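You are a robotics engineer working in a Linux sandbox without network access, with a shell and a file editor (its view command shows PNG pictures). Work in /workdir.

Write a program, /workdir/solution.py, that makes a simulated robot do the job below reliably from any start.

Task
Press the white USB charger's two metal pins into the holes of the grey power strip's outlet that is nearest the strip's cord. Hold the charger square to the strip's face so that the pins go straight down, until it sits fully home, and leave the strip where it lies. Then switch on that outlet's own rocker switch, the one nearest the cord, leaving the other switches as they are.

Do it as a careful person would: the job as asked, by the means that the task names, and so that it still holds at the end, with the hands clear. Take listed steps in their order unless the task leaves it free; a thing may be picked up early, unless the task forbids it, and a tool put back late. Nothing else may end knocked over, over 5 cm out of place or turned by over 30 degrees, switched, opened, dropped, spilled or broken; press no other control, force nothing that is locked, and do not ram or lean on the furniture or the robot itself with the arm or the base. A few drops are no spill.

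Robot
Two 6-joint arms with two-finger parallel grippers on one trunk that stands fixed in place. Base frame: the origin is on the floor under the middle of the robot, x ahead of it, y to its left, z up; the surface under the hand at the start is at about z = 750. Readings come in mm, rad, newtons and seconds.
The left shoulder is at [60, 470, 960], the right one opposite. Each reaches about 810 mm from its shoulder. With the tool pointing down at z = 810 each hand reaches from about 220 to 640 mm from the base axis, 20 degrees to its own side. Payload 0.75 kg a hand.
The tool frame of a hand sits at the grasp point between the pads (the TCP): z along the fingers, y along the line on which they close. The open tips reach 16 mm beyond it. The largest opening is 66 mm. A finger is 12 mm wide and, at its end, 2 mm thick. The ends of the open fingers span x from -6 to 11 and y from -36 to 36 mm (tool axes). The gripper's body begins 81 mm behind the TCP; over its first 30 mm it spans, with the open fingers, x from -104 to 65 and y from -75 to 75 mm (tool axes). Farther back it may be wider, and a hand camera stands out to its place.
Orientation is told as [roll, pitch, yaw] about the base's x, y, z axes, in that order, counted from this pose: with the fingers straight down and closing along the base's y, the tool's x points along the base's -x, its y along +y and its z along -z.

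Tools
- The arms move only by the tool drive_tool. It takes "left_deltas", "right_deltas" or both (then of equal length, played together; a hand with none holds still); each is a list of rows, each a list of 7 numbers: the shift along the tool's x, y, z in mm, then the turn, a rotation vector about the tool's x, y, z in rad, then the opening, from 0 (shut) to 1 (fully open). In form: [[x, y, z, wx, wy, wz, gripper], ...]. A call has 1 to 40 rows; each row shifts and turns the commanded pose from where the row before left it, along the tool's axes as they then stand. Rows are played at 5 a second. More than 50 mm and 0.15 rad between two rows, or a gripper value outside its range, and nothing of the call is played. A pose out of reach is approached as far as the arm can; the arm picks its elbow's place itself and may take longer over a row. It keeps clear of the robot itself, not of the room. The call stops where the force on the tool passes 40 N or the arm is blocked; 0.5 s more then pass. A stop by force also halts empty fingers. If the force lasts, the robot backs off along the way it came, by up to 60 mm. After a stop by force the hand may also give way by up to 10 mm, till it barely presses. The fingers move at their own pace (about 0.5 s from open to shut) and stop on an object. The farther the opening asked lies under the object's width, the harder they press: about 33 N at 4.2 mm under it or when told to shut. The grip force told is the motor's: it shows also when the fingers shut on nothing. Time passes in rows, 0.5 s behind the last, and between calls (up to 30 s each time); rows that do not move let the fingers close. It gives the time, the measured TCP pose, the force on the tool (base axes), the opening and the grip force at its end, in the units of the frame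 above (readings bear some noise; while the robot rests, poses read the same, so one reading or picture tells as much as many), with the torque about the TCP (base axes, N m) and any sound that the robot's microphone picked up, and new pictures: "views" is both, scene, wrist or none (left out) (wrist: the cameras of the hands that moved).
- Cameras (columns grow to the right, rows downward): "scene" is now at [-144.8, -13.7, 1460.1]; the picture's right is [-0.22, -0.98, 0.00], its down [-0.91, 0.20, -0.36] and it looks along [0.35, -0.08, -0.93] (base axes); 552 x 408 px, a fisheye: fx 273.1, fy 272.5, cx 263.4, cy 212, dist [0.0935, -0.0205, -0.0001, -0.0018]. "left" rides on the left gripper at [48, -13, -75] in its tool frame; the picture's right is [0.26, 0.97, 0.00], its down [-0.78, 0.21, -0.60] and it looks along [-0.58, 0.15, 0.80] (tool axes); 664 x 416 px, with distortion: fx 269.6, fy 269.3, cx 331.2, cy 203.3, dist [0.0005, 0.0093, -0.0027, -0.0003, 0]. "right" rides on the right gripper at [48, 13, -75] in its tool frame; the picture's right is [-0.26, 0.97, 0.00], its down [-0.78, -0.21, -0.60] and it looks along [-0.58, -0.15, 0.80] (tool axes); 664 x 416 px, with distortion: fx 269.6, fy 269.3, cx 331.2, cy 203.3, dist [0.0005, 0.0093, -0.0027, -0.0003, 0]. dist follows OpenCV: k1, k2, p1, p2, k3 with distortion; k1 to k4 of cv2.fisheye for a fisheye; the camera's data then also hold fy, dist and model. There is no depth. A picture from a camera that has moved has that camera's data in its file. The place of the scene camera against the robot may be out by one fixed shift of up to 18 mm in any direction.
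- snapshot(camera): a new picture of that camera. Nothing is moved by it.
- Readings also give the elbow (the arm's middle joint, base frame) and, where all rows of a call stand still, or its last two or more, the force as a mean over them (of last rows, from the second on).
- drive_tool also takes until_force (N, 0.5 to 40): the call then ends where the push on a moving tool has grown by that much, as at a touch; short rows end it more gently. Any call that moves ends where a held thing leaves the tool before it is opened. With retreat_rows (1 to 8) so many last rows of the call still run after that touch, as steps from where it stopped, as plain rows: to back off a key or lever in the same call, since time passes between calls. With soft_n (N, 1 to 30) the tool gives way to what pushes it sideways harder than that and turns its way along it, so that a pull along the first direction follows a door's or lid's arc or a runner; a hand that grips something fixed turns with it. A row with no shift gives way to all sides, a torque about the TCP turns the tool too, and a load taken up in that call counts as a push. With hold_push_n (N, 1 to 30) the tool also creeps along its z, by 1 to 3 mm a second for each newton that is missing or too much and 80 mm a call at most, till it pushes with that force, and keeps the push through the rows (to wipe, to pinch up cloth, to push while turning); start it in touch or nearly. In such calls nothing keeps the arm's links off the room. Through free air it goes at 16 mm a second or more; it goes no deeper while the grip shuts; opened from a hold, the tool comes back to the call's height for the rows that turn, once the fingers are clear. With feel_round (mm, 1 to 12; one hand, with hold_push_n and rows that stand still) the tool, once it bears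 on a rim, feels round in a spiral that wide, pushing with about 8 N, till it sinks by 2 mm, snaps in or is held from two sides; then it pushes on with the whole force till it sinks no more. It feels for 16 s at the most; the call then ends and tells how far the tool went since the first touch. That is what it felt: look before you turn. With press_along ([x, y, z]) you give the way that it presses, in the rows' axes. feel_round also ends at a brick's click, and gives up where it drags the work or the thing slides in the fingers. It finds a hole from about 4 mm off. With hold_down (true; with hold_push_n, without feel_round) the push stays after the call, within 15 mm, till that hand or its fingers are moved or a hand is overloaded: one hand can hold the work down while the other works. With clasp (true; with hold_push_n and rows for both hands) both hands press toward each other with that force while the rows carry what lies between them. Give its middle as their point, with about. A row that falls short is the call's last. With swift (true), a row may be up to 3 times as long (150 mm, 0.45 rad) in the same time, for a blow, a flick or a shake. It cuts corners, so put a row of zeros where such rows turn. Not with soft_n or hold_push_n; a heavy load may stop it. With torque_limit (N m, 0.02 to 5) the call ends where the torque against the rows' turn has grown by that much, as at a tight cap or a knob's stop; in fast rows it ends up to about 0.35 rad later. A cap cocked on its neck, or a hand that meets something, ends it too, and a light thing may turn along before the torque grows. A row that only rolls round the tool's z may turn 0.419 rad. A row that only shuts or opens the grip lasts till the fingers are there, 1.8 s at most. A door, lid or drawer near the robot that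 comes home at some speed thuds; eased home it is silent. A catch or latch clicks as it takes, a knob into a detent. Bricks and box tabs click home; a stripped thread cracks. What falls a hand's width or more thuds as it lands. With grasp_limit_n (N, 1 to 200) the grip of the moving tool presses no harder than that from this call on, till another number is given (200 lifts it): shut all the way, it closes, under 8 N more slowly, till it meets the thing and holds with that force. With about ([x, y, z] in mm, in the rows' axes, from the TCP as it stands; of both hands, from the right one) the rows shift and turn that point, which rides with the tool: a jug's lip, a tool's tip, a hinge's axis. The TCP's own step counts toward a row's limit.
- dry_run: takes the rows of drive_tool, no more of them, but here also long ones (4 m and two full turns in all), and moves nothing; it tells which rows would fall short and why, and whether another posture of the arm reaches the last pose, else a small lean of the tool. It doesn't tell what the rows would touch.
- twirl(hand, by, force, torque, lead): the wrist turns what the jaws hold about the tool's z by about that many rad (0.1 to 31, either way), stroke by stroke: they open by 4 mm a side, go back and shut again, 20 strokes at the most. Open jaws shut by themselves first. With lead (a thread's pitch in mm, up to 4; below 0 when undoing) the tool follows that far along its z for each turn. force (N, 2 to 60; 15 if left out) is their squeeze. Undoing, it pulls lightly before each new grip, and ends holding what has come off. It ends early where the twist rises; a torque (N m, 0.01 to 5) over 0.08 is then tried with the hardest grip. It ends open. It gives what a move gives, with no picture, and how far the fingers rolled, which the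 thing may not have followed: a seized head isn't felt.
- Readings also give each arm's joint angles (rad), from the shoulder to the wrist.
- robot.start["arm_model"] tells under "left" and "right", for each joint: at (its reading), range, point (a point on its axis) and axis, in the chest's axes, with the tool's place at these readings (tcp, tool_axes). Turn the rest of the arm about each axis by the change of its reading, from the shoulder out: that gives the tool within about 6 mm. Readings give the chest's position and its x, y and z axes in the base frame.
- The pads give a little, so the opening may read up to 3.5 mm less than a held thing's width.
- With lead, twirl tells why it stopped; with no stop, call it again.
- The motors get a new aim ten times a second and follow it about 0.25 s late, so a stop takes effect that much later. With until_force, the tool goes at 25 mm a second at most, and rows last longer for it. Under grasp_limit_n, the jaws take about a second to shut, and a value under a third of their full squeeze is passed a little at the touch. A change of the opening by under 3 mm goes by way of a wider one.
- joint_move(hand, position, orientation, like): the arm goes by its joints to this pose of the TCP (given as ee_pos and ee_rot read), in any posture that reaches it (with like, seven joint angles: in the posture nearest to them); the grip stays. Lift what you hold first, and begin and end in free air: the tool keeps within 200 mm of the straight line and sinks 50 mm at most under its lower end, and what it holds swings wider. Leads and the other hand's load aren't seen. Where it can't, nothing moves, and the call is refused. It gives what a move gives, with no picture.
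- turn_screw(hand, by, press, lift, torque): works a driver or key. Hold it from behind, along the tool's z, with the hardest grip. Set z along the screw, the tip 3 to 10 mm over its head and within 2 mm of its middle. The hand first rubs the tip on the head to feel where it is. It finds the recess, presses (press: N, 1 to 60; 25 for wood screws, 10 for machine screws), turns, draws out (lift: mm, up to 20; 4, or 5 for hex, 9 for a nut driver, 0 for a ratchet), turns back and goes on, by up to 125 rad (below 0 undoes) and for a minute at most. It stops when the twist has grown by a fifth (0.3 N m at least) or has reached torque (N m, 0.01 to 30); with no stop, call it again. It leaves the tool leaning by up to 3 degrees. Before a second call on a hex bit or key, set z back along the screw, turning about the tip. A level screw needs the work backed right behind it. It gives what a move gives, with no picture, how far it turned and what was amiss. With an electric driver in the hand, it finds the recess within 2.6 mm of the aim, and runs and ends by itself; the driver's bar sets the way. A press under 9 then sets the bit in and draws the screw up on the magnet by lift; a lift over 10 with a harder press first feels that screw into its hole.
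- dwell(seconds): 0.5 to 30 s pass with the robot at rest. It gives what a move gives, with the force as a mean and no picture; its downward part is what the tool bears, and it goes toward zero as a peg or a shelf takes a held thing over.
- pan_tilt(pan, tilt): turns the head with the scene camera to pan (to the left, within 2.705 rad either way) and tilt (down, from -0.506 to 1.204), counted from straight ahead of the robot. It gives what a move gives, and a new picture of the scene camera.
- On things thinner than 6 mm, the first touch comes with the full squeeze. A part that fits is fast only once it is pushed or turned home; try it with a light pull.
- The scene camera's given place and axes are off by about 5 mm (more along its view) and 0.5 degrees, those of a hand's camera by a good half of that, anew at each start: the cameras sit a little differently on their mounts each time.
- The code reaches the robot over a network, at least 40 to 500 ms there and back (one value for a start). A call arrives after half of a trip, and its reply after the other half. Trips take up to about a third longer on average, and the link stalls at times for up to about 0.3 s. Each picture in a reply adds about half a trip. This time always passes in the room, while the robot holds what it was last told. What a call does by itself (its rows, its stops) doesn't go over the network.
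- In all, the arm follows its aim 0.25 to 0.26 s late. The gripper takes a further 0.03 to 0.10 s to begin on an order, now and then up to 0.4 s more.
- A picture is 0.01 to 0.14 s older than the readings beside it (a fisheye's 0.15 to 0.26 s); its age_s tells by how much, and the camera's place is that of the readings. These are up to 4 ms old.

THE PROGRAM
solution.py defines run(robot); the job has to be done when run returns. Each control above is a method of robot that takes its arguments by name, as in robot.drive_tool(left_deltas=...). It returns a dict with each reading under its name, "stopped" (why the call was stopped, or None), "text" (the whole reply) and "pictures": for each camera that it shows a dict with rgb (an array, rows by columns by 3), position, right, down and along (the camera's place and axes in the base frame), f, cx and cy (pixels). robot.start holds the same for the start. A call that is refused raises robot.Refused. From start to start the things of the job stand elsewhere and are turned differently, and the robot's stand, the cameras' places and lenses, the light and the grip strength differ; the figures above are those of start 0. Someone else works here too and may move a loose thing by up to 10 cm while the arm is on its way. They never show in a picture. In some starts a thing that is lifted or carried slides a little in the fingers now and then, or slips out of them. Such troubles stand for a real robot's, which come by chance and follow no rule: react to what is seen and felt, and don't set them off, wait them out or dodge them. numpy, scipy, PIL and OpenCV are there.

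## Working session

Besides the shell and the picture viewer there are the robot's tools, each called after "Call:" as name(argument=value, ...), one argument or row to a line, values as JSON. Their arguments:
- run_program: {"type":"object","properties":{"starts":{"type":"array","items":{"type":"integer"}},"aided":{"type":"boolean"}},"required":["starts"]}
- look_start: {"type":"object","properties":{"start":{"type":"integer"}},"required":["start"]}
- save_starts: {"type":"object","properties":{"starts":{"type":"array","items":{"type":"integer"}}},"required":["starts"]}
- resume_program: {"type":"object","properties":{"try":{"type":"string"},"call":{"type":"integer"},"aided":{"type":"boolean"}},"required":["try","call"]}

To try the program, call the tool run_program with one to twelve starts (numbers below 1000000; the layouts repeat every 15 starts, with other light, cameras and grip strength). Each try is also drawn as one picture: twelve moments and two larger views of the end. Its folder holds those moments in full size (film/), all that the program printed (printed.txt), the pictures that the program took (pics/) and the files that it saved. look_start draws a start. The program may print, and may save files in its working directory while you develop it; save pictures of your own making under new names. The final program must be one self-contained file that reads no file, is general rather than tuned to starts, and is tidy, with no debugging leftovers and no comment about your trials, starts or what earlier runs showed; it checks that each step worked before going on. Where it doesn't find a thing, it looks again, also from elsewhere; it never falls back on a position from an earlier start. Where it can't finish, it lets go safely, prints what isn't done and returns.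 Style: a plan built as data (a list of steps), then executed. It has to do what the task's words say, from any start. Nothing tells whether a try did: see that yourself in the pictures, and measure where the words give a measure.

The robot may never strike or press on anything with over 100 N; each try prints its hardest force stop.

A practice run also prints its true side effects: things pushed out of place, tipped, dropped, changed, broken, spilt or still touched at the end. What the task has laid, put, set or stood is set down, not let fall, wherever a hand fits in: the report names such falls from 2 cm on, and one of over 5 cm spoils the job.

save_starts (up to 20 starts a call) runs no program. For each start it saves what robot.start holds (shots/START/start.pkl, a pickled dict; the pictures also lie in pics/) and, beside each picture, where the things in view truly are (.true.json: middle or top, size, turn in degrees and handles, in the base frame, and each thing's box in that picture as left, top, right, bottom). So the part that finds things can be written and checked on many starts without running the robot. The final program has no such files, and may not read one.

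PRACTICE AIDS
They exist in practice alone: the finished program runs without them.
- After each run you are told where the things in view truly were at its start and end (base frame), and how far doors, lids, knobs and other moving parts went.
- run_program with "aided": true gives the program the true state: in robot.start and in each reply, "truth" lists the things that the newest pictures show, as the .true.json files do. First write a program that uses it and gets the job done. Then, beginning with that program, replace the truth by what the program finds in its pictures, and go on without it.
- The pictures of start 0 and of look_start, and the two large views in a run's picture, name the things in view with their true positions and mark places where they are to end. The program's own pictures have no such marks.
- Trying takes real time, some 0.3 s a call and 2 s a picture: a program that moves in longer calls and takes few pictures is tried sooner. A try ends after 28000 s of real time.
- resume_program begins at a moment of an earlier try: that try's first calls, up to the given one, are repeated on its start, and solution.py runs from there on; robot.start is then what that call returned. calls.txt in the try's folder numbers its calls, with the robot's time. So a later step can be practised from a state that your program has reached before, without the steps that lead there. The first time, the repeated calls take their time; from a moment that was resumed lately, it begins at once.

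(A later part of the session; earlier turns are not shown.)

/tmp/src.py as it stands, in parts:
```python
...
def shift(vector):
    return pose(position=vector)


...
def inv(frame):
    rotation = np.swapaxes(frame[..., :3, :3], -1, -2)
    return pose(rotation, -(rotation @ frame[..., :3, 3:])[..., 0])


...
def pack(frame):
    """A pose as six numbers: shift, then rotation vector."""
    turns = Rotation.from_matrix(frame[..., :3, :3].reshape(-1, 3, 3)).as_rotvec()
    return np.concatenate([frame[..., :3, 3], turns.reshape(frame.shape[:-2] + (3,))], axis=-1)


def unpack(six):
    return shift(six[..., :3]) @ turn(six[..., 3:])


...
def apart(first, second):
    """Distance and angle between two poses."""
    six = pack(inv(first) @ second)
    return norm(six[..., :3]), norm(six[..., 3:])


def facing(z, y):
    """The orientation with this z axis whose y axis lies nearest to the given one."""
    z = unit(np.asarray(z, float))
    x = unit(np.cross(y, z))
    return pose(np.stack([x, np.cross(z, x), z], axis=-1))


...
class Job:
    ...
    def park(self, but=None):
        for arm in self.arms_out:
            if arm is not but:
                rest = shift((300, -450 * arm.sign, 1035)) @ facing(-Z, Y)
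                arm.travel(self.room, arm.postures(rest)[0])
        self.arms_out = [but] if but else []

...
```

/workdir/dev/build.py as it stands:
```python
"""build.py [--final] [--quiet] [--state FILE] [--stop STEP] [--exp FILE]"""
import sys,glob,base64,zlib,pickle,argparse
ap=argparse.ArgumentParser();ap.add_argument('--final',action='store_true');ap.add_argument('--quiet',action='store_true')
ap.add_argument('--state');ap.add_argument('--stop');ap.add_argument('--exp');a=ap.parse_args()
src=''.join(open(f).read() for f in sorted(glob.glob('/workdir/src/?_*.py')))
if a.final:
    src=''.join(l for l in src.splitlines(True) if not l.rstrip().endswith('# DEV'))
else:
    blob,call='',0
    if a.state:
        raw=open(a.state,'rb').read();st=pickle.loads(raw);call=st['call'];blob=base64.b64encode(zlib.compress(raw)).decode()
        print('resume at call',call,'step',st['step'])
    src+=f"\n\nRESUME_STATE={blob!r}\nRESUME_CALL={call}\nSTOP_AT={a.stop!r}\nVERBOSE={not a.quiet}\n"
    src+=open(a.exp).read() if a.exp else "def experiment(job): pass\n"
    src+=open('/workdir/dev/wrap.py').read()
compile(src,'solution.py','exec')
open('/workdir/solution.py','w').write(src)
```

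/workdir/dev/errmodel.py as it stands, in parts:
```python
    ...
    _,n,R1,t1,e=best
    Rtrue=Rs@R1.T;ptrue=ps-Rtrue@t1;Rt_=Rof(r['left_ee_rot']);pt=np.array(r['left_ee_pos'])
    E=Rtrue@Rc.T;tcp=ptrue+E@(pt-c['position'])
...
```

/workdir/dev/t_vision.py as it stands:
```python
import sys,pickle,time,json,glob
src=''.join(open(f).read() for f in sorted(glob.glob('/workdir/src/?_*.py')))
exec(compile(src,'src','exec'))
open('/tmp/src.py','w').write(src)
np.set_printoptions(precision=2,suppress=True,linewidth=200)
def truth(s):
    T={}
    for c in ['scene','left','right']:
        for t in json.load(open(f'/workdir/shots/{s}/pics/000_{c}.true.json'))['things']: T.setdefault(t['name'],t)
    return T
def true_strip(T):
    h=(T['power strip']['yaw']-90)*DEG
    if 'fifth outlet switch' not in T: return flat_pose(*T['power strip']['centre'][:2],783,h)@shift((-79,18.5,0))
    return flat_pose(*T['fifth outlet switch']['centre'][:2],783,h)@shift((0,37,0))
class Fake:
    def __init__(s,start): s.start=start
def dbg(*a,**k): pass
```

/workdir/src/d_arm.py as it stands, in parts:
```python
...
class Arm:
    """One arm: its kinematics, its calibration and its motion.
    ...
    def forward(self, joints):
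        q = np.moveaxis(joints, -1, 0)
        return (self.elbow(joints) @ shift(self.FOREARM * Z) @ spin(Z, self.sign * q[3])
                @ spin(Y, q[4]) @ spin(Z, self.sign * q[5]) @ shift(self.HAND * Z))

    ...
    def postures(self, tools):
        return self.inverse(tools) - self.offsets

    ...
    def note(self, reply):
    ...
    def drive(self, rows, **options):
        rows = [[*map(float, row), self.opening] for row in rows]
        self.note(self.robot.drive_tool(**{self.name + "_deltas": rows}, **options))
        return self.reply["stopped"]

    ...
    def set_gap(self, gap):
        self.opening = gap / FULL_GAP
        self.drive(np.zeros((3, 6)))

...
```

```bash
cd /workdir; for d in $(ls -d runs/* | tail -3); do echo $d; grep -v follow $d/debug.txt; done
```

```text
runs/006_start3
[0] == find the strip
[5] left 300 0 1 [-0. 11. -6.  9. -0.  1.] [-1. 11. -4.  9. -1.  0.] [-4.6, 7.3, -2.0]
[7] left 300 0 -1 [ -5. -15.   6.   1.  -4. -11.] [ -4. -15.   5.   1.  -3. -11.] [8.3, -9.2, -0.7]
[10] left 450 0 1 [  0.  12. -10.  13.   4.   0.] [-0. 11. -8. 13.  3.  0.] [-9.1, 11.0, -0.7]
[12] left 450 0 -1 [ -1. -31.   8.  -1.  -7.  -5.] [ -0. -30.   7.  -1.  -7.  -5.] [12.0, -13.1, 0.8]
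[15] left 560 0 1 [ 2.  1.  7. 10. -5.  5.] [ 2. -0.  7. 10. -6.  4.] [-0.8, 1.9, 2.8]
[17] left 560 0 -1 [ -4. -39.   7.   3.  -3.  -4.] [ -3. -37.   5.   2.  -1.  -4.] [22.6, -22.6, 3.2]
[20] left 520 50 1 [ 4. 11. -7. 14. -1. -1.] [ 4. 10. -6. 16. -2. -3.] [-6.1, 7.7, 2.1]
[22] left 520 50 -1 [ -4. -24.   2.  61.  -6. -62.] [ -4. -23.   1.  81.  -7. -79.] [8.4, -8.6, -5.5]
[25] left 690 45 1 [  3.   8. -10.   9.   4.   2.] [ 2.  7. -9. 10.  4.  1.] [-15.6, 18.2, -1.1]
[27] left 690 45 -1 [ -1. -37.   2.   5.  -4.  -3.] [ -1. -37.   4.   6.  -6.  -2.] [14.9, -15.5, -2.0]
[31] right 300 0 1 [ -4.   1. -11.  21.   2. -16.] [ -5.   1. -10.  21.   3. -16.] [-6.7, -7.9, -4.0]
[33] right 300 0 -1 [ -9. -25.   2.  17.  -7. -19.] [ -8. -25.   2.  17.  -6. -19.] [6.9, 8.1, -0.1]
[36] right 450 0 1 [ -1.   1. -17.  20.  10.  -4.] [ -1.   1. -17.  18.  12.  -4.] [-9.7, -11.4, -2.7]
[38] right 450 0 -1 [ -6. -38.   4.  13.  -9.  -9.] [ -5. -37.   2.  13.  -8.  -9.] [12.2, 11.4, -1.1]
[41] right 560 0 1 [-0. -7. -9. 22.  1.  2.] [ -2.  -4. -15.  23.   6.   0.] [-17.5, -20.0, -3.7]
[43] right 560 0 -1 [ -6. -47.  -1.  11.  -5.  -6.] [ -5. -47.   1.  11.  -7.  -6.] [16.4, 16.4, 0.6]
[46] right 520 50 1 [  1.  -1. -15. 111.   7. -95.] [  1.  -2. -13.  87.   4. -74.] [-6.1, -6.0, 1.3]
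[48] right 520 50 -1 [  -4.  -31.   -5.  185.    1. -169.] [  -3.  -33.   -4.  196.   -1. -178.] [9.2, 11.1, -2.6]
[51] right 690 45 1 [  0.   0. -25.  23.  13.   3.] [  0.  -1. -23.  24.  11.   3.] [-12.6, -13.8, -0.3]
[53] right 690 45 -1 [ -4. -47.  -7.  19.   1.  -6.] [ -5. -45. -10.  23.   4. -10.] [17.9, 18.2, -0.9]
runs/006_start7
[0] == find the strip
[5] left 300 0 1 [  2.  16. -10.   2.   7.   1.] [ 3. 15. -8. -0.  6.  3.] [-7.7, 7.8, -2.9]
[7] left 300 0 -1 [  1. -14.   5.  -6.   0.   4.] [  1. -14.   5.  -6.   1.   4.] [8.0, -8.1, 0.3]
[10] left 450 0 1 [ 3. 12. -7.  4.  2.  3.] [ 3. 10. -3.  4.  1.  3.] [-11.6, 12.1, -2.5]
[12] left 450 0 -1 [  1. -30.  14.  -5.  -9.   2.] [  1. -29.  11.  -5.  -7.   3.] [13.3, -14.4, 0.6]
[15] left 560 0 1 [ 2. -0. 15.  1. -7.  3.] [ 2. -1. 15.  0. -7.  3.] [-8.2, 9.3, 1.0]
[17] left 560 0 -1 [ -1. -44.  18.  -4.  -9.  -4.] [ -1. -43.  18.  -4.  -9.  -4.] [22.9, -23.8, 2.7]
[20] left 520 50 1 [  2.  13. -13.  24.   9. -18.] [  2.  13. -12.  28.  10. -22.] [-8.7, 10.0, 1.3]
[22] left 520 50 -1 [ -0. -27.   7.  -3.  -3.   2.] [ -0. -26.   5.  -2.  -1.   2.] [10.8, -10.9, -3.8]
[25] left 690 45 1 [ 2.  5.  0.  8. -2. -1.] [ 2.  4.  2.  8. -3. -1.] [-14.2, 16.3, 0.0]
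[27] left 690 45 -1 [ -3. -37.   5.   3.  -4.  -8.] [ -2. -36.   5.  -0.  -5.  -3.] [10.5, -10.5, -3.6]
[31] right 300 0 1 [ 2. 16. -9. -0.  7.  1.] [ 3. 15. -7. -2.  6.  3.] [-7.7, -9.7, -2.5]
[33] right 300 0 -1 [ -1. -13.   7.  -8.  -2.  -3.] [ -1. -12.   5.  -5.  -2.  -5.] [7.8, 9.5, -0.1]
[36] right 450 0 1 [  4.  19. -13.   0.   8.   2.] [  4.  18. -11.   0.   7.   1.] [-9.3, -11.5, -2.8]
[38] right 450 0 -1 [  0. -21.   3. -10.  -6.   0.] [  0. -20.   2. -10.  -6.   0.] [12.9, 13.3, 0.9]
[41] right 560 0 1 [ 3. 10. -2.  4.  1.  7.] [ 3.  9. -1.  4.  1.  7.] [-8.9, -10.6, -0.5]
[43] right 560 0 -1 [ -1. -40.  20.  -8. -11.  -4.] [  0. -40.  21.  -8. -12.  -4.] [17.2, 17.2, 1.4]
[46] right 520 50 1 [  3.  14.  -7.  12.  -1. -14.] [  2.  14.  -5.  19.  -1. -20.] [-7.6, -7.9, 1.8]
[48] right 520 50 -1 [ -3. -18.   6. -11.  -8.   9.] [ -3. -17.   6. -17.  -8.  15.] [8.6, 10.0, -3.2]
[51] right 690 45 1 [  2.  14. -13.   5.   2.   1.] [  1.  13. -10.   6.   1.  -0.] [-18.0, -20.1, -1.2]
[53] right 690 45 -1 [ -6. -35.   6.  10.  -7. -18.] [ -6. -34.   5.  10.  -7. -18.] [20.9, 21.2, -0.5]
runs/006_start9
[0] == find the strip
[5] left 300 0 1 [ -1.  18. -13.   4.   9.  -4.] [ -1.  17. -10.   4.   8.  -4.] [-7.7, 9.1, -3.9]
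[7] left 300 0 -1 [ -2. -11.   5.  -3.   1.  -2.] [ -2. -10.   4.  -2.   1.  -2.] [8.8, -10.6, 0.6]
[10] left 450 0 1 [ -1.  15. -15.   6.  11.  -3.] [ -1.  14. -12.   6.   9.  -3.] [-11.8, 12.5, -2.3]
[12] left 450 0 -1 [ -2. -23.   7.  -5.  -1.  -6.] [ -1. -22.   6.  -5.  -0.  -5.] [11.4, -12.1, 0.0]
[15] left 560 0 1 [  3.  17. -14.   5.   8.   1.] [  3.  16. -12.   3.   7.   1.] [-16.4, 18.2, -3.2]
[17] left 560 0 -1 [ -3. -38.  16.  -5.  -6.  -1.] [ -2. -38.  17.  -5.  -7.  -1.] [24.6, -23.3, 3.7]
[20] left 520 50 1 [  2.  15. -12.   6.   7.  -2.] [  1.  14. -11.  20.   8. -17.] [-7.9, 11.1, 0.5]
[22] left 520 50 -1 [  -5.  -21.    4.  104.   -1. -103.] [ -5. -22.   3.  84.  -1. -82.] [10.1, -10.8, -4.2]
[25] left 690 45 1 [  3.  15. -18.   2.   9.   7.] [  3.  14. -18.   1.  11.   8.] [-18.1, 20.6, -1.4]
[27] left 690 45 -1 [ -3. -33.   6.  -1.  -5.  -4.] [ -2. -31.   0.  -0.   2.  -5.] [21.3, -21.0, -1.2]
[31] right 300 0 1 [ -8.  -3. -15.  24.   6. -20.] [ -8.  -4. -13.  24.   5. -20.] [-6.8, -7.8, -3.7]
[33] right 300 0 -1 [-11. -21.  -6.  22.   0. -20.] [-11. -20.  -8.  22.   1. -20.] [8.4, 8.5, -0.4]
[36] right 450 0 1 [  0.  -9. -12.  19.   7.  -8.] [ -0. -10. -10.  19.   6.  -6.] [-10.8, -11.5, -2.2]
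[38] right 450 0 -1 [ -9. -41.  -1.  21.  -2. -15.] [ -9. -40.  -2.  22.  -2. -15.] [11.1, 12.4, 0.3]
[41] right 560 0 1 [ -2. -10. -14.  21.   4.  -4.] [ -2. -12.  -9.  21.   2.  -4.] [-18.9, -20.3, -3.7]
[43] right 560 0 -1 [ -9. -52.   3.  21.  -8.  -3.] [ -9. -49.  -2.  21.  -4.  -3.] [20.5, 20.2, 2.6]
[46] right 520 50 1 [  -1.   -3.  -21.  160.    7. -149.] [  -2.   -3.  -21.  163.   10. -150.] [-6.5, -6.4, 1.5]
[48] right 520 50 -1 [  -1.  -34.   -5.  185.   -5. -169.] [  -0.  -33.   -6.  176.   -5. -159.] [8.6, 9.9, -3.4]
[51] right 690 45 1 [  2. -12. -13.  26.   6.  -2.] [  2. -13. -10.  27.   4.  -2.] [-15.0, -17.4, 0.0]
[53] right 690 45 -1 [ -5. -52.  -5.  23.   2. -13.] [ -4. -52.  -5.  27.   2. -13.] [10.4, 10.3, -3.8]
```

```bash
cd /workdir; python3 - <<'EOF'
exec(open('/workdir/dev/t_vision.py').read())
np.set_printoptions(precision=1)
for s in (3,7,9):
    L=pickle.load(open(f'runs/006_start{s}/log.pkl','rb'))
    for h in ('left','right'):
        arm=Arm(Fake(L[0][3]),h);cmd=arm.forward(arm.joints);c0=cmd
        print(s,h,L[0][3][h+'_ee_pos'],L[0][3][h+'_ee_rot'],L[0][3][h+'_force'],L[0][3][h+'_torque'])
        out=[]
        for n,name,kw,r in L[1:]:
            for row in kw.get(h+'_deltas',[]): cmd=cmd@unpack(np.array(row[:6]))
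            arm.note(r)
            if h+'_deltas' in kw or n in (1,2,3,28,29):
                m=arm.forward(arm.joints)
                out.append((n,h+'_deltas' in kw,m[:3,3]-cmd[:3,3],1e3*Rotation.from_matrix(m[:3,:3]@cmd[:3,:3].T).as_rotvec()))
        for o in out[:8]: print('   ',*o)
        print('   mean',np.mean([o[2] for o in out[3:]],0),np.mean([o[3] for o in out[3:]],0))
EOF
```

```text
3 left [374.0, 264.2, 1053.9] [0.007, 0.005, -0.002] [-0.7, 0.1, 0.5] [0.01, 0.03, 0.0]
    1 True [ 1.3 -1.6 -1.3] [-4. 14.  0.]
    2 False [ 0.8 -1.4 -1.6] [-4. 14.  0.]
    3 True [ 0.9 -0.3  5.1] [-5.  -7.7  6. ]
    4 True [0.1 2.4 1.9] [ 1.9 -9.8 -5.6]
    5 True [-0.   1.9  2.1] [ 1.9 -9.8 -5.6]
    6 True [-0.3 -1.5 -3. ] [9.3 9.3 6.1]
    7 True [-0.4 -1.3 -3.1] [9.3 9.3 6.1]
    8 True [0.9 2.7 2.2] [ 1.3 -8.5 -3. ]
   mean [ 0.5  1.1 -5.1] [10.4  3.5 -0.6]
3 right [358.8, -672.4, 955.2] [0.019, 0.03, -0.002] [-0.1, 0.4, -0.2] [0.0, -0.03, 0.01]
    1 False [ 0.2 -0.   0. ] [-0. -0. -0.]
    2 True [ 1.6 -1.3 -2.3] [-9.  7.  2.]
    3 False [ 0.7 -0.7 -2.7] [-9.  9.  4.]
    28 False [-1.1 -0.6 -0.9] [-9.  2.  5.]
    29 True [ 1.  -1.9  1. ] [ -6.9 -12.8  -6. ]
    30 True [-0.2 -4.1 -2.6] [-19.6  -8.9  -2.7]
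    31 True [-0.  -3.7 -2.3] [-18.2 -10.3  -2.7]
    32 True [-0.4 -0.9 -6.6] [-30.6   9.9  -3.6]
   mean [ -0.2  -2.5 -11.1] [-27.3   3.6   0.8]
7 left [322.1, 146.9, 1031.0] [0.008, 0.009, 0.0] [-0.5, -0.1, -0.3] [-0.02, 0.01, -0.01]
    1 True [ 2.6 -1.7 -2.4] [-10.   16.    3.1]
    2 False [ 1.8 -1.1 -2.7] [-10.   16.    3.1]
    3 True [ 1.2 -1.1  6.3] [-14.9  -7.6   7. ]
    4 True [-0.3  1.7  2.2] [ -8.7 -10.6  -0.3]
    5 True [-0.1  1.4  2.4] [-9.4 -8.5 -0.2]
    6 True [ 0.5 -1.6 -2.7] [ 2.3  9.6 -1.1]
    7 True [ 0.4 -1.5 -2.8] [ 2.3  9.6 -1.1]
    8 True [0.7 2.1 2.1] [-2.2 -4.9  1. ]
   mean [ 0.8  0.2 -4.1] [3.7 4.9 0.3]
7 right [345.4, -76.9, 1015.4] [-0.01, 0.007, 0.0] [0.3, -0.6, -0.2] [-0.03, 0.04, 0.0]
    1 False [ 0.1 -0.2  0. ] [-2. -2.  0.]
    2 True [ 1.7  0.3 -1.8] [16.  11.  -3.1]
    3 False [ 1.  -0.4 -2.4] [16.  12.  -5.1]
    28 False [-0.4 -0.6 -0.9] [16.  4. -5.]
    29 True [2.  0.8 7.3] [ 17.8 -11.8  -4. ]
    30 True [-0.4 -1.4  2.4] [10.1 -9.2 -1.8]
    31 True [-0.1 -1.   2.7] [11.6 -7.8 -1.9]
    32 True [-0.1  2.  -2. ] [-0.9 11.1 -5.8]
   mean [ 0.  -0.4 -2.5] [-0.6  4.5 -1.6]
9 left [399.1, 123.6, 968.0] [0.011, 0.011, -0.002] [-0.1, 0.3, -1.1] [-0.01, -0.08, 0.03]
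    1 True [ 2.1 -1.3 -1.2] [-14.  -1.  -0.]
    2 False [ 0.9 -1.4 -1.8] [-14.  -0.   2.]
    3 True [ 1.6 -0.5  5.6] [-17.8 -11.8   8. ]
    4 True [-1.   1.7  2.2] [ -8.  -12.7   1.6]
    5 True [-0.7  1.3  2.5] [ -8.  -12.7   1.6]
    6 True [ 0.3 -2.2 -1.8] [0.7 5.4 1. ]
    7 True [ 0.2 -1.8 -1.8] [1.4 4.7 1. ]
    8 True [-1.2  1.7  3.9] [-10.   -9.8   4. ]
   mean [-0.1  0.3 -3.1] [0.9 1.1 0.5]
9 right [309.5, -736.1, 1066.8] [0.026, 0.024, 0.0] [0.8, 0.6, 0.1] [0.08, 0.04, 0.02]
    1 False [-0.   0.  -0.2] [-1.  0.  0.]
    2 True [ 0.4 -0.6 -3. ] [-14.   7.   0.]
    3 False [-0.4 -0.3 -3.3] [-14.    9.    0.1]
    28 False [-1.5  0.  -1.9] [-14.   4.   2.]
    29 True [ 1.2 -2.7 -2. ] [-19.7  -7.3  -5.9]
    30 True [-1.2 -4.1 -5. ] [-24.5  -8.1  -1.5]
    31 True [-1.  -3.9 -4.7] [-24.5  -8.1  -1.5]
    32 True [-1.3 -1.9 -7.8] [-31.8   5.5   0.3]
   mean [ -0.2  -3.  -13.6] [-32.6   5.2  -0.4]
```

```bash
cd /workdir; cat > dev/exp_reset.py <<'EOF'
def experiment(job):
    job.park();robot=job.robot;arm,other=job.arms
    def go(q,n,still,**k):
        path=arm.aim+np.outer(np.arange(1,n+1)/n,q-arm.aim)
        tools=arm.forward(np.vstack([arm.aim,path]+[path[-1]]*still))
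        arm.drive(pack(inv(tools[:-1])@tools[1:]),**k);arm.aim=q
    def st(): return str(arm.reply['left_force'])+str(arm.reply['left_ee_pos'])
    d=np.array([np.cos(.8),-np.sin(.8),0])
    q=arm.postures(shift(arm.shoulder*(1,1,0)+d*540+900*Z)@facing(-Z,np.cross(Z,d)))[0]
    arm.aim=arm.joints;go(q,25,1)
    up=np.array([0,-.06,0,0,0,0])
    tests=dict(none=lambda:0,snap=lambda:robot.snapshot(camera='left'),dwell=lambda:robot.dwell(seconds=1),pan=lambda:robot.pan_tilt(pan=0,tilt=1.0),
      other=lambda:other.drive(np.zeros((1,6))),until=lambda:arm.drive([[0,0,-1,0,0,0]],until_force=30),limit=lambda:arm.drive(np.zeros((1,6)),grasp_limit_n=200),
      grip=lambda:arm.set_gap(30),dry=lambda:print(robot.dry_run(left_deltas=[[0,0,0,0,0,0,1.]])['text'][:600]),wait=lambda:_time.sleep(20),
      push=lambda:arm.drive(np.zeros((2,6)),hold_push_n=3))
    for name,f in tests.items():
        other.drive(np.zeros((1,6)));arm.note(other.reply);arm.aim=arm.joints
        go(q-up,4,1);go(q+up,4,2);a=st();f();arm.drive(np.zeros((3,6)));print(name,a,'->',st())
    print(arm.reply['text'])
    for x in (260,240,220,200,180,160,140):
      for z in (850,820,790):
        t=shift((x,100,z))@facing(-Z,Y);other.drive(np.zeros((1,6)));arm.note(other.reply)
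        mid=shift((x,100,950))@facing(-Z,Y)
        r=robot.dry_run(left_deltas=[[*map(float,pack(inv(arm.tool)@mid)),1.],[*map(float,pack(inv(mid)@t)),1.]])
        print(x,z,r['text'][:150].replace('\n',' '))
EOF
python3 dev/build.py --stop "find the strip" --exp dev/exp_reset.py
```

```text
(no output)
```

Call:
run_program(
  starts=[14],
  aided=true,
)

```text
start 14: the program ran to its end; ended at 124 s after 98 calls; force stops 0; side effects: none; picture: runs/007_start14/film.png
truly, at the start (base frame, mm): USB charger middle [536.0, -41.0, 769.0], turned -38.0 degrees; power strip middle [315.0, 94.0, 766.0], turned 142.0 degrees; sealer outlet switch middle [307.0, 55.0, 784.0], turned to 11.0 degrees (shut -11.0, open 11.0); second outlet switch middle [360.0, 123.0, 784.0], turned to 11.0 degrees (shut -11.0, open 11.0); third outlet switch middle [333.0, 88.0, 784.0], turned to -11.0 degrees (shut -11.0, open 11.0); first outlet switch middle [386.0, 157.0, 784.0], turned to 11.0 degrees (shut -11.0, open 11.0); blue marker pen middle [547.0, -188.0, 822.0], turned -57.0 degrees; sticky label middle [419.0, -213.0, 752.0], turned -59.0 degrees; backing paper middle [419.0, -213.0, 750.0], turned -59.0 degrees; mesh pen holder middle [520.0, -216.0, 796.0], turned -86.0 degrees; blue marker cap middle [547.0, -204.0, 768.0], turned -57.0 degrees; mix label middle [535.0, 320.0, 750.0], turned -78.0 degrees; backing paper middle [535.0, 320.0, 750.0], turned -78.0 degrees; pillow biscuit middle [390.0, -434.0, 767.0], turned 23.0 degrees; pillow biscuit middle [359.0, -429.0, 755.0], turned -69.0 degrees; chocolate tart middle [404.0, -432.0, 756.0], turned -72.0 degrees
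truly, at the end (base frame, mm): USB charger middle [536.0, -41.0, 769.0], turned -38.0 degrees; power strip middle [315.0, 94.0, 766.0], turned 142.0 degrees; pillow biscuit middle [384.0, -456.0, 765.0], turned 32.0 degrees; pillow biscuit middle [390.0, -434.0, 767.0], turned 23.0 degrees; pillow biscuit middle [359.0, -429.0, 755.0], turned -69.0 degrees; pillow biscuit middle [377.0, -435.0, 755.0], turned 16.0 degrees; pillow biscuit middle [382.0, -450.0, 755.0], turned 27.0 degrees; chocolate tart middle [410.0, -482.0, 766.0], turned -33.0 degrees; pillow biscuit middle [384.0, -467.0, 755.0], turned -3.0 degrees; chocolate tart middle [404.0, -432.0, 756.0], turned -72.0 degrees; pillow biscuit middle [404.0, -460.0, 755.0], turned 20.0 degrees; pillow biscuit middle [399.0, -486.0, 755.0], turned -68.0 degrees; pillow biscuit middle [394.0, -506.0, 755.0], turned -102.0 degrees; blue marker pen middle [547.0, -188.0, 822.0], turned -57.0 degrees; pillow biscuit middle [422.0, -455.0, 755.0], turned -2.0 degrees; pillow biscuit middle [434.0, -470.0, 755.0], turned -60.0 degrees
truly, parts that move: sealer outlet switch turns from -11 (shut) to 11 (open) degrees: 11 at the start, 11 to 11 on the way, 11 at the end; second outlet switch turns from -11 (shut) to 11 (open) degrees: 11 at the start, 11 to 11 on the way, 11 at the end; third outlet switch turns from -11 (shut) to 11 (open) degrees: -11 at the start, -11 to -11 on the way, -11 at the end; first outlet switch turns from -11 (shut) to 11 (open) degrees: 11 at the start, 11 to 11 on the way, 11 at the end
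437.6, 81.3, 932.5] -> [17.4, -17.3, 1.7][437.5, 81.4, 932.7]
wait [8.0, -9.9, -3.3][438.2, 80.4, 930.2] -> [5.8, -5.8, -2.1][438.7, 79.9, 935.8]
push [11.8, -10.3, -1.8][437.6, 81.9, 927.7] -> [15.7, -16.6, 1.1][437.6, 81.8, 926.0]
time: 104.0
left_ee_pos: [437.6, 81.8, 926.0]
left_ee_rot: [0.002, -0.059, -0.796]
left_force: [15.7, -16.6, 1.1]
left_mean force: [16.7, -17.06, 1.97]
left_torque: [0.22, 0.32, 0.02]
left_finger_gap: 30.0
left_grasp_force: 0.0
left_joint angles: [0.799, 0.665, 0.0, 1.021, -0.002, 1.4, 0.003]
left_elbow: [222.1, 304.2, 1160.1]
right_ee_pos: [298.5, -450.1, 1032.0]
right_ee_rot: [0.019, 0.0, -0.002]
right_force: [0.3, -0.4, 0.3]
right_mean force: [0.98, -0.17, -0.1]
right_torque: [0.03, 0.02, -0.04]
right_finger_gap: 65.9
right_grasp_force: 0.1
right_joint angles: [0.066, -0.393, 0.0, 2.058, 0.019, 1.475, 0.066]
right_elbow: [1.1, -474.0, 1259.9]
left joints allow a turn about the tool's z of: [2.967, -2.967]
chest position: [-0.2, 0.2, 960.1]
chest axes: [[1.0, 0.0, 0.0], [0.0, 1.0, 0.0], [0.0, 0.0, 1.0]]
head pan, tilt: [0.002, 0.998]
260 850 every row is in reach
260 820 every row is in reach
260 790 every row is in reach
240 850 every row is in reach
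240 820 every row is in reach
240 790 every row is in reach
220 850 every row is in reach
220 820 every row is in reach
220 790 every row is in reach
200 850 every row is in reach
200 820 every row is in reach
200 790 every row is in reach
180 850 every row is in reach
180 820 left hand would fall short: row 2 (row 2: the arm would meet the robot's body; short by 22.0 mm and 0.0 rad; no clear posture reaches the last pose fr
180 790 left hand would fall short: row 2 (row 2: the arm would meet the robot's body; short by 51.0 mm and 0.0 rad; no clear posture reaches the last pose fr
160 850 every row is in reach
160 820 left hand would fall short: row 2 (row 2: the arm would meet the robot's body; short by 23.0 mm and 0.0 rad; no clear posture reaches the last pose fr
160 790 left hand would fall short: row 2 (row 2: the arm would meet the robot's body; short by 53.0 mm and 0.0 rad; no clear posture reaches the last pose fr
140 850 every row is in reach
140 820 left hand would fall short: row 2 (row 2: the arm would meet the robot's body; short by 23.0 mm and 0.0 rad; no clear posture reaches the last pose fr
140 790 left hand would fall short: row 2 (row 2: the arm would meet the robot's body; short by 54.0 mm and 0.0 rad; no clear posture reaches the last pose fr
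calls 98 cpu 0
```

```bash
cd /workdir; head -c 2000 runs/007_start14/printed.txt; grep "^180 8" runs/007_start14/printed.txt
```

```text
[0] == find the strip
none [20.4, -19.0, 1.5][437.6, 81.3, 915.0] -> [17.7, -18.5, 0.4][437.4, 81.2, 915.1]
snap [17.6, -18.4, 1.4][437.4, 80.2, 931.5] -> [16.2, -17.6, 1.4][437.2, 80.2, 931.7]
dwell [7.4, -7.8, -3.1][437.5, 80.3, 929.8] -> [8.1, -7.8, -3.2][437.5, 80.4, 930.8]
pan [10.8, -11.5, -3.0][438.7, 79.9, 933.5] -> [9.1, -11.3, -2.8][438.7, 80.4, 934.1]
other [11.3, -11.1, -0.9][437.1, 82.2, 931.9] -> [10.7, -10.3, -1.8][437.0, 82.2, 932.4]
until [12.2, -12.6, -0.6][437.8, 81.3, 931.3] -> [6.7, -8.6, -3.1][437.7, 81.4, 931.9]
limit [4.9, -4.4, -6.1][438.4, 80.4, 930.5] -> [5.4, -5.2, -4.5][438.4, 80.1, 931.6]
grip [12.1, -12.8, -1.6][438.8, 80.3, 932.4] -> [2.4, -2.5, -6.2][438.7, 80.2, 933.5]
every row is in reach
dry [18.4, -19.6, 2.3][437.6, 81.3, 932.5] -> [17.4, -17.3, 1.7][437.5, 81.4, 932.7]
wait [8.0, -9.9, -3.3][438.2, 80.4, 930.2] -> [5.8, -5.8, -2.1][438.7, 79.9, 935.8]
push [11.8, -10.3, -1.8][437.6, 81.9, 927.7] -> [15.7, -16.6, 1.1][437.6, 81.8, 926.0]
time: 104.0
left_ee_pos: [437.6, 81.8, 926.0]
left_ee_rot: [0.002, -0.059, -0.796]
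left_force: [15.7, -16.6, 1.1]
left_mean force: [16.7, -17.06, 1.97]
left_torque: [0.22, 0.32, 0.02]
left_finger_gap: 30.0
left_grasp_force: 0.0
left_joint angles: [0.799, 0.665, 0.0, 1.021, -0.002, 1.4, 0.003]
left_elbow: [222.1, 304.2, 1160.1]
right_ee_pos: [298.5, -450.1, 1032.0]
right_ee_rot: [0.019, 0.0, -0.002]
right_force: [0.3, -0.4, 0.3]
right_mean force: [0.98, -0.17, -0.1]
right_torque: [0.03, 0.02, -0.04]
right_finger_gap: 65.9
right_grasp_force: 0.1
right_joint angles: [0.066, -0.393, 0.0, 2.058, 0.019, 1.475, 0.066]
right_elbow: [1.1, -474.0, 1259.9]
left joints allow a turn about the tool's z of: [2.967, -2.967]
chest position: [-0.2, 0.2, 960.1]
chest axes: [[1.0, 0.0, 0.0], [0.0, 1.0, 0.0], [0.0, 0.0, 1.0]]
head pan, tilt: [0.002, 0.998]
260 850 every row is in reach
260 820 every row is in reach
260 790 every row is in reach
240 850 every row is in reach
240 820 every row is in reach
240 790 ever180 850 every row is in reach
180 820 left hand would fall short: row 2 (row 2: the arm would meet the robot's body; short by 22.0 mm and 0.0 rad; no clear posture reaches the last pose fr
```

View /workdir/runs/007_start14/film.png

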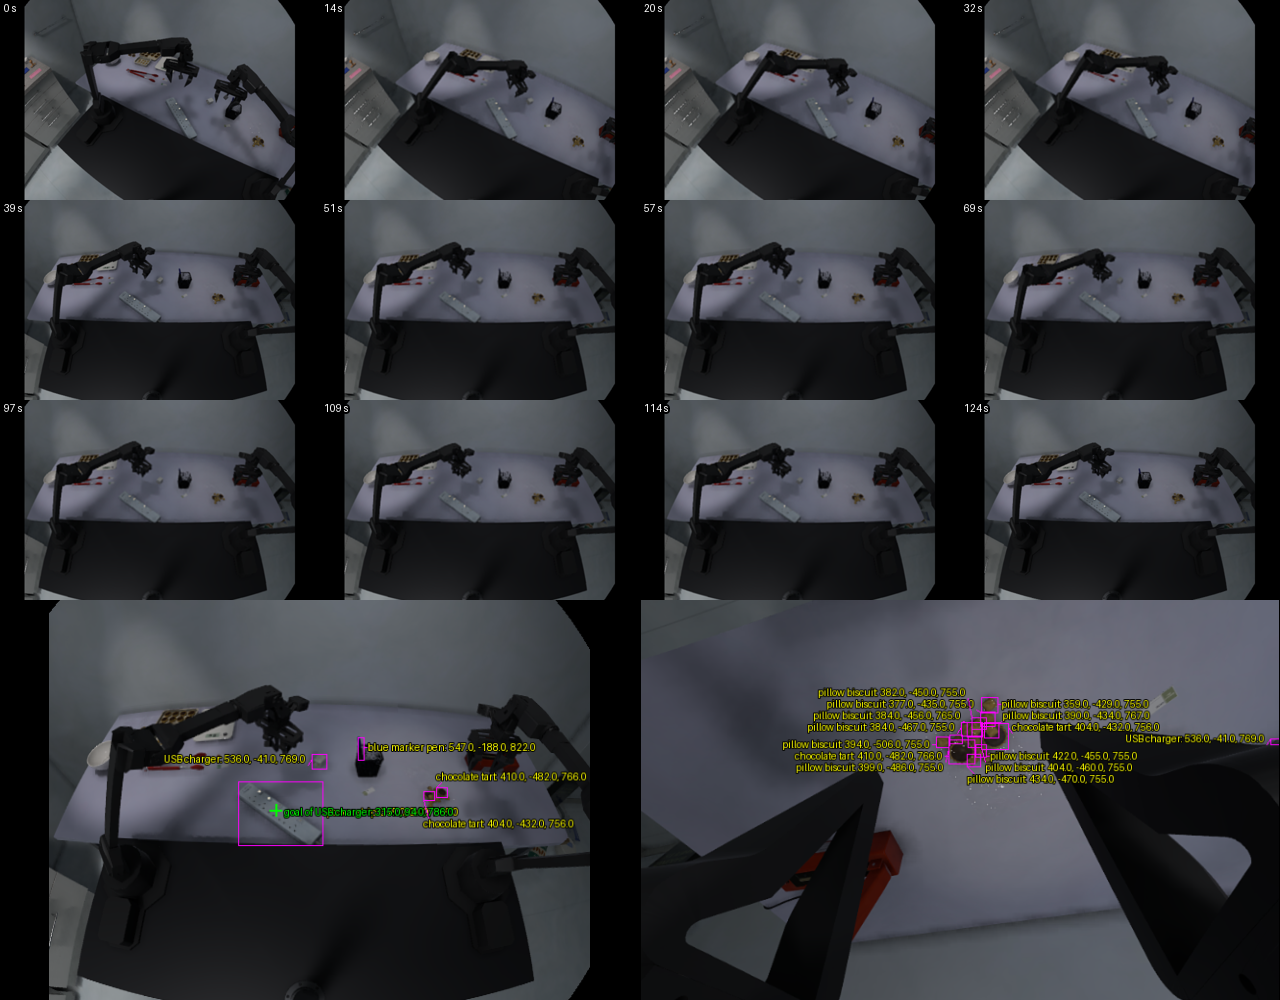

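```bash
cd /workdir; cat > dev/exp_reset.py <<'EOF'
def experiment(job):
    job.park();robot=job.robot;arm,other=job.arms
    def go(q,n,still,**k):
        path=arm.aim+np.outer(np.arange(1,n+1)/n,q-arm.aim)
        tools=arm.forward(np.vstack([arm.aim,path]+[path[-1]]*still))
        arm.drive(pack(inv(tools[:-1])@tools[1:]),**k);arm.aim=q
    def jm(q):
        t=arm.forward(q)
        arm.note(robot.joint_move(hand='left',position=t[:3,3].tolist(),orientation=Rotation.from_matrix(t[:3,:3]*(-1,1,-1)).as_euler('xyz').tolist(),like=np.insert(q,2,0).tolist()));arm.aim=q
    d=np.array([np.cos(.8),-np.sin(.8),0])
    q=arm.postures(shift(arm.shoulder*(1,1,0)+d*400+950*Z)@facing(-Z,np.cross(Z,d)))[0]
    step=np.array([.02,.05,.03,.03,.03,.03])
    def probe(name):
        go(q+step,3,2);a=arm.aim-arm.joints;go(q-step,5,2);b=arm.aim-arm.joints
        print(name,'centre',(500*(a+b)).round(),'half',(500*(a-b)).round(),arm.reply['time'])
    go(q,20,1);probe('plain');probe('plain')
    for _ in range(20): other.drive(np.zeros((15,6)))
    probe('other 70 s')
    t=arm.reply['time'];jm(q);print('jm',arm.reply['time']-t,(1e3*(q-arm.joints)).round());probe('joint_move')
    for _ in range(3): robot.dwell(seconds=25)
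    probe('dwell 75 s');jm(q)
    for k in range(4):
        go(q,3,2);go(arm.joints+(0,0,0,.006,0,0),1,1);print(apart(arm.forward(arm.aim),arm.forward(arm.joints)));arm.drive(np.zeros((1,6)))
        probe('near')
    other.drive([[0,0,-20,0,0,0],[0,0,20,0,0,0]]);probe('other moves');jm(q);go(q-step,3,2)
    arm.drive([[0,0,1,0,0,0],[0,0,-1,0,0,0]],until_force=30);probe('until_force');jm(q);go(q-step,3,2)
    arm.set_gap(0);probe('shut')
    jm(arm.postures(shift((300,100,900))@facing(-Z,Y))[0]);t0=arm.forward(arm.aim)
    for name,R in (('down',facing(-Z,Y)),('side',facing(-Z,X))):
      for z in (790,820,840):
        a=shift((300,100,z))@R;b=shift((100,100,z))@R
        r=robot.dry_run(left_deltas=[[*map(float,pack(inv(t0)@a)),0.],[*map(float,pack(inv(a)@b)),0.]])
        print(name,z,r['text'][25:110].replace('\n',' '))
    a=shift((100,100,900))@facing(-Z,Y);b=shift((100,100,800))@facing(-Z,Y)
    print(robot.dry_run(left_deltas=[[*map(float,pack(inv(t0)@a)),0.],[*map(float,pack(inv(a)@b)),0.]])['text'][25:110])
EOF
python3 dev/build.py --stop "find the strip" --exp dev/exp_reset.py
```

```text
(no output)
```

Call:
run_program(
  starts=[14],
  aided=true,
)

```text
start 14: the program ran to its end; ended at 234 s after 79 calls; force stops 0; side effects: none; picture: runs/008_start14/film.png
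truly, at the start (base frame, mm): USB charger middle [536.0, -41.0, 769.0], turned -38.0 degrees; power strip middle [315.0, 94.0, 766.0], turned 142.0 degrees; sealer outlet switch middle [307.0, 55.0, 784.0], turned to 11.0 degrees (shut -11.0, open 11.0); second outlet switch middle [360.0, 123.0, 784.0], turned to 11.0 degrees (shut -11.0, open 11.0); third outlet switch middle [333.0, 88.0, 784.0], turned to -11.0 degrees (shut -11.0, open 11.0); first outlet switch middle [386.0, 157.0, 784.0], turned to 11.0 degrees (shut -11.0, open 11.0); blue marker pen middle [547.0, -188.0, 822.0], turned -57.0 degrees; sticky label middle [419.0, -213.0, 752.0], turned -59.0 degrees; backing paper middle [419.0, -213.0, 750.0], turned -59.0 degrees; mesh pen holder middle [520.0, -216.0, 796.0], turned -86.0 degrees; blue marker cap middle [547.0, -204.0, 768.0], turned -57.0 degrees; mix label middle [535.0, 320.0, 750.0], turned -78.0 degrees; backing paper middle [535.0, 320.0, 750.0], turned -78.0 degrees; pillow biscuit middle [390.0, -434.0, 767.0], turned 23.0 degrees; pillow biscuit middle [359.0, -429.0, 755.0], turned -69.0 degrees; chocolate tart middle [404.0, -432.0, 756.0], turned -72.0 degrees
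truly, at the end (base frame, mm): USB charger middle [536.0, -41.0, 769.0], turned -38.0 degrees; power strip middle [315.0, 94.0, 766.0], turned 142.0 degrees; third outlet switch middle [333.0, 88.0, 784.0], turned to -11.0 degrees (shut -11.0, open 11.0); sealer outlet switch middle [307.0, 55.0, 784.0], turned to 11.0 degrees (shut -11.0, open 11.0); second outlet switch middle [360.0, 123.0, 784.0], turned to 11.0 degrees (shut -11.0, open 11.0); first outlet switch middle [386.0, 157.0, 784.0], turned to 11.0 degrees (shut -11.0, open 11.0); pillow biscuit middle [384.0, -456.0, 765.0], turned 32.0 degrees; pillow biscuit middle [390.0, -434.0, 767.0], turned 23.0 degrees; pillow biscuit middle [359.0, -429.0, 755.0], turned -69.0 degrees; pillow biscuit middle [377.0, -435.0, 755.0], turned 16.0 degrees; pillow biscuit middle [382.0, -450.0, 755.0], turned 27.0 degrees; chocolate tart middle [410.0, -482.0, 766.0], turned -33.0 degrees; pillow biscuit middle [384.0, -467.0, 755.0], turned -3.0 degrees; chocolate tart middle [404.0, -432.0, 756.0], turned -72.0 degrees; pillow biscuit middle [399.0, -486.0, 755.0], turned -68.0 degrees; pillow biscuit middle [404.0, -460.0, 755.0], turned 20.0 degrees
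truly, parts that move: sealer outlet switch turns from -11 (shut) to 11 (open) degrees: 11 at the start, 11 to 11 on the way, 11 at the end; second outlet switch turns from -11 (shut) to 11 (open) degrees: 11 at the start, 11 to 11 on the way, 11 at the end; third outlet switch turns from -11 (shut) to 11 (open) degrees: -11 at the start, -11 to -11 on the way, -11 at the end; first outlet switch turns from -11 (shut) to 11 (open) degrees: 11 at the start, 11 to 11 on the way, 11 at the end
[0] == find the strip
plain centre [ 0. -3. -3.  1.  3. -2.] half [ 3. 16.  6.  1.  5.  2.] 17.2
plain centre [ 1. -4. -1. -2.  3.  1.] half [ 3. 16.  8.  4.  4.  2.] 20.8
other 70 s centre [-1. -8.  0. -2.  2. -3.] half [ 4. 14. 11.  1.  4.  4.] 97.1
jm 0.9000000000000057 [ 3.  2. -3.  3. 10.  1.]
joint_move centre [ -1. -21.  -6.   1.   3.   1.] half [ 6. 17.  5.  1.  6.  7.] 101.7
dwell 75 s centre [ -1. -19.  -6.   1.  -2.  -2.] half [ 2. 16.  5. -0.  4.  2.] 182.3
(np.float64(2.177359509605368), np.float64(0.00566302625653865))
near centre [ -2. -18. -10.   2.   3.   1.] half [ 4. 15. 11.  2.  0.  7.] 190.3
(np.float64(2.6550387804284985), np.float64(0.008576333823910867))
near centre [  0. -20.  -6.  -0.  -2.   1.] half [ 3. 16.  4.  2.  8.  5.] 197.5
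(np.float64(1.3425416397154113), np.float64(0.006718704124381122))
near centre [  1. -22.  -3.   2.  -1.  -2.] half [ 3. 18.  4.  2.  5.  2.] 204.6
(np.float64(3.3739967484151316), np.float64(0.009065879430521537))
near centre [  0. -20.  -6.   0.  -0.  -2.] half [ 1. 17.  6.  5.  3. -1.] 211.8
other moves centre [ -0. -23.  -3.   3.   2.  -1.] half [ 4. 19.  3.  3.  4.  4.] 216.4
until_force centre [ -0. -21.  -8.  -1.  -2.  -2.] half [ 4. 15.  4.  3.  3.  6.] 223.7
shut centre [ -1. -17.  -8.   1.   1.  -2.] half [ 3. 17.  6.  0.  5.  4.] 231.6
down 790 t: row 2 (row 2: the arm would meet the robot's body; short by 105.0 mm and 0.0 rad; 
down 820 t: row 2 (row 2: the arm would meet the robot's body; short by 94.0 mm and 0.0 rad; n
down 840 t: row 2 (row 2: the arm would meet the robot's body; short by 90.0 mm and 0.0 rad; n
side 790 t: row 2 (row 2: the arm would meet the robot's body; short by 104.0 mm and 0.0 rad; 
side 820 t: row 2 (row 2: the arm would meet the robot's body; short by 94.0 mm and 0.0 rad; n
side 840 t: row 2 (row 2: the arm would meet the robot's body; short by 85.0 mm and 0.0 rad; n
t: row 2 (row 2: the arm would meet the robot's body; short by 55.0 mm and 0.0 rad; n
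calls 79 cpu 0
```

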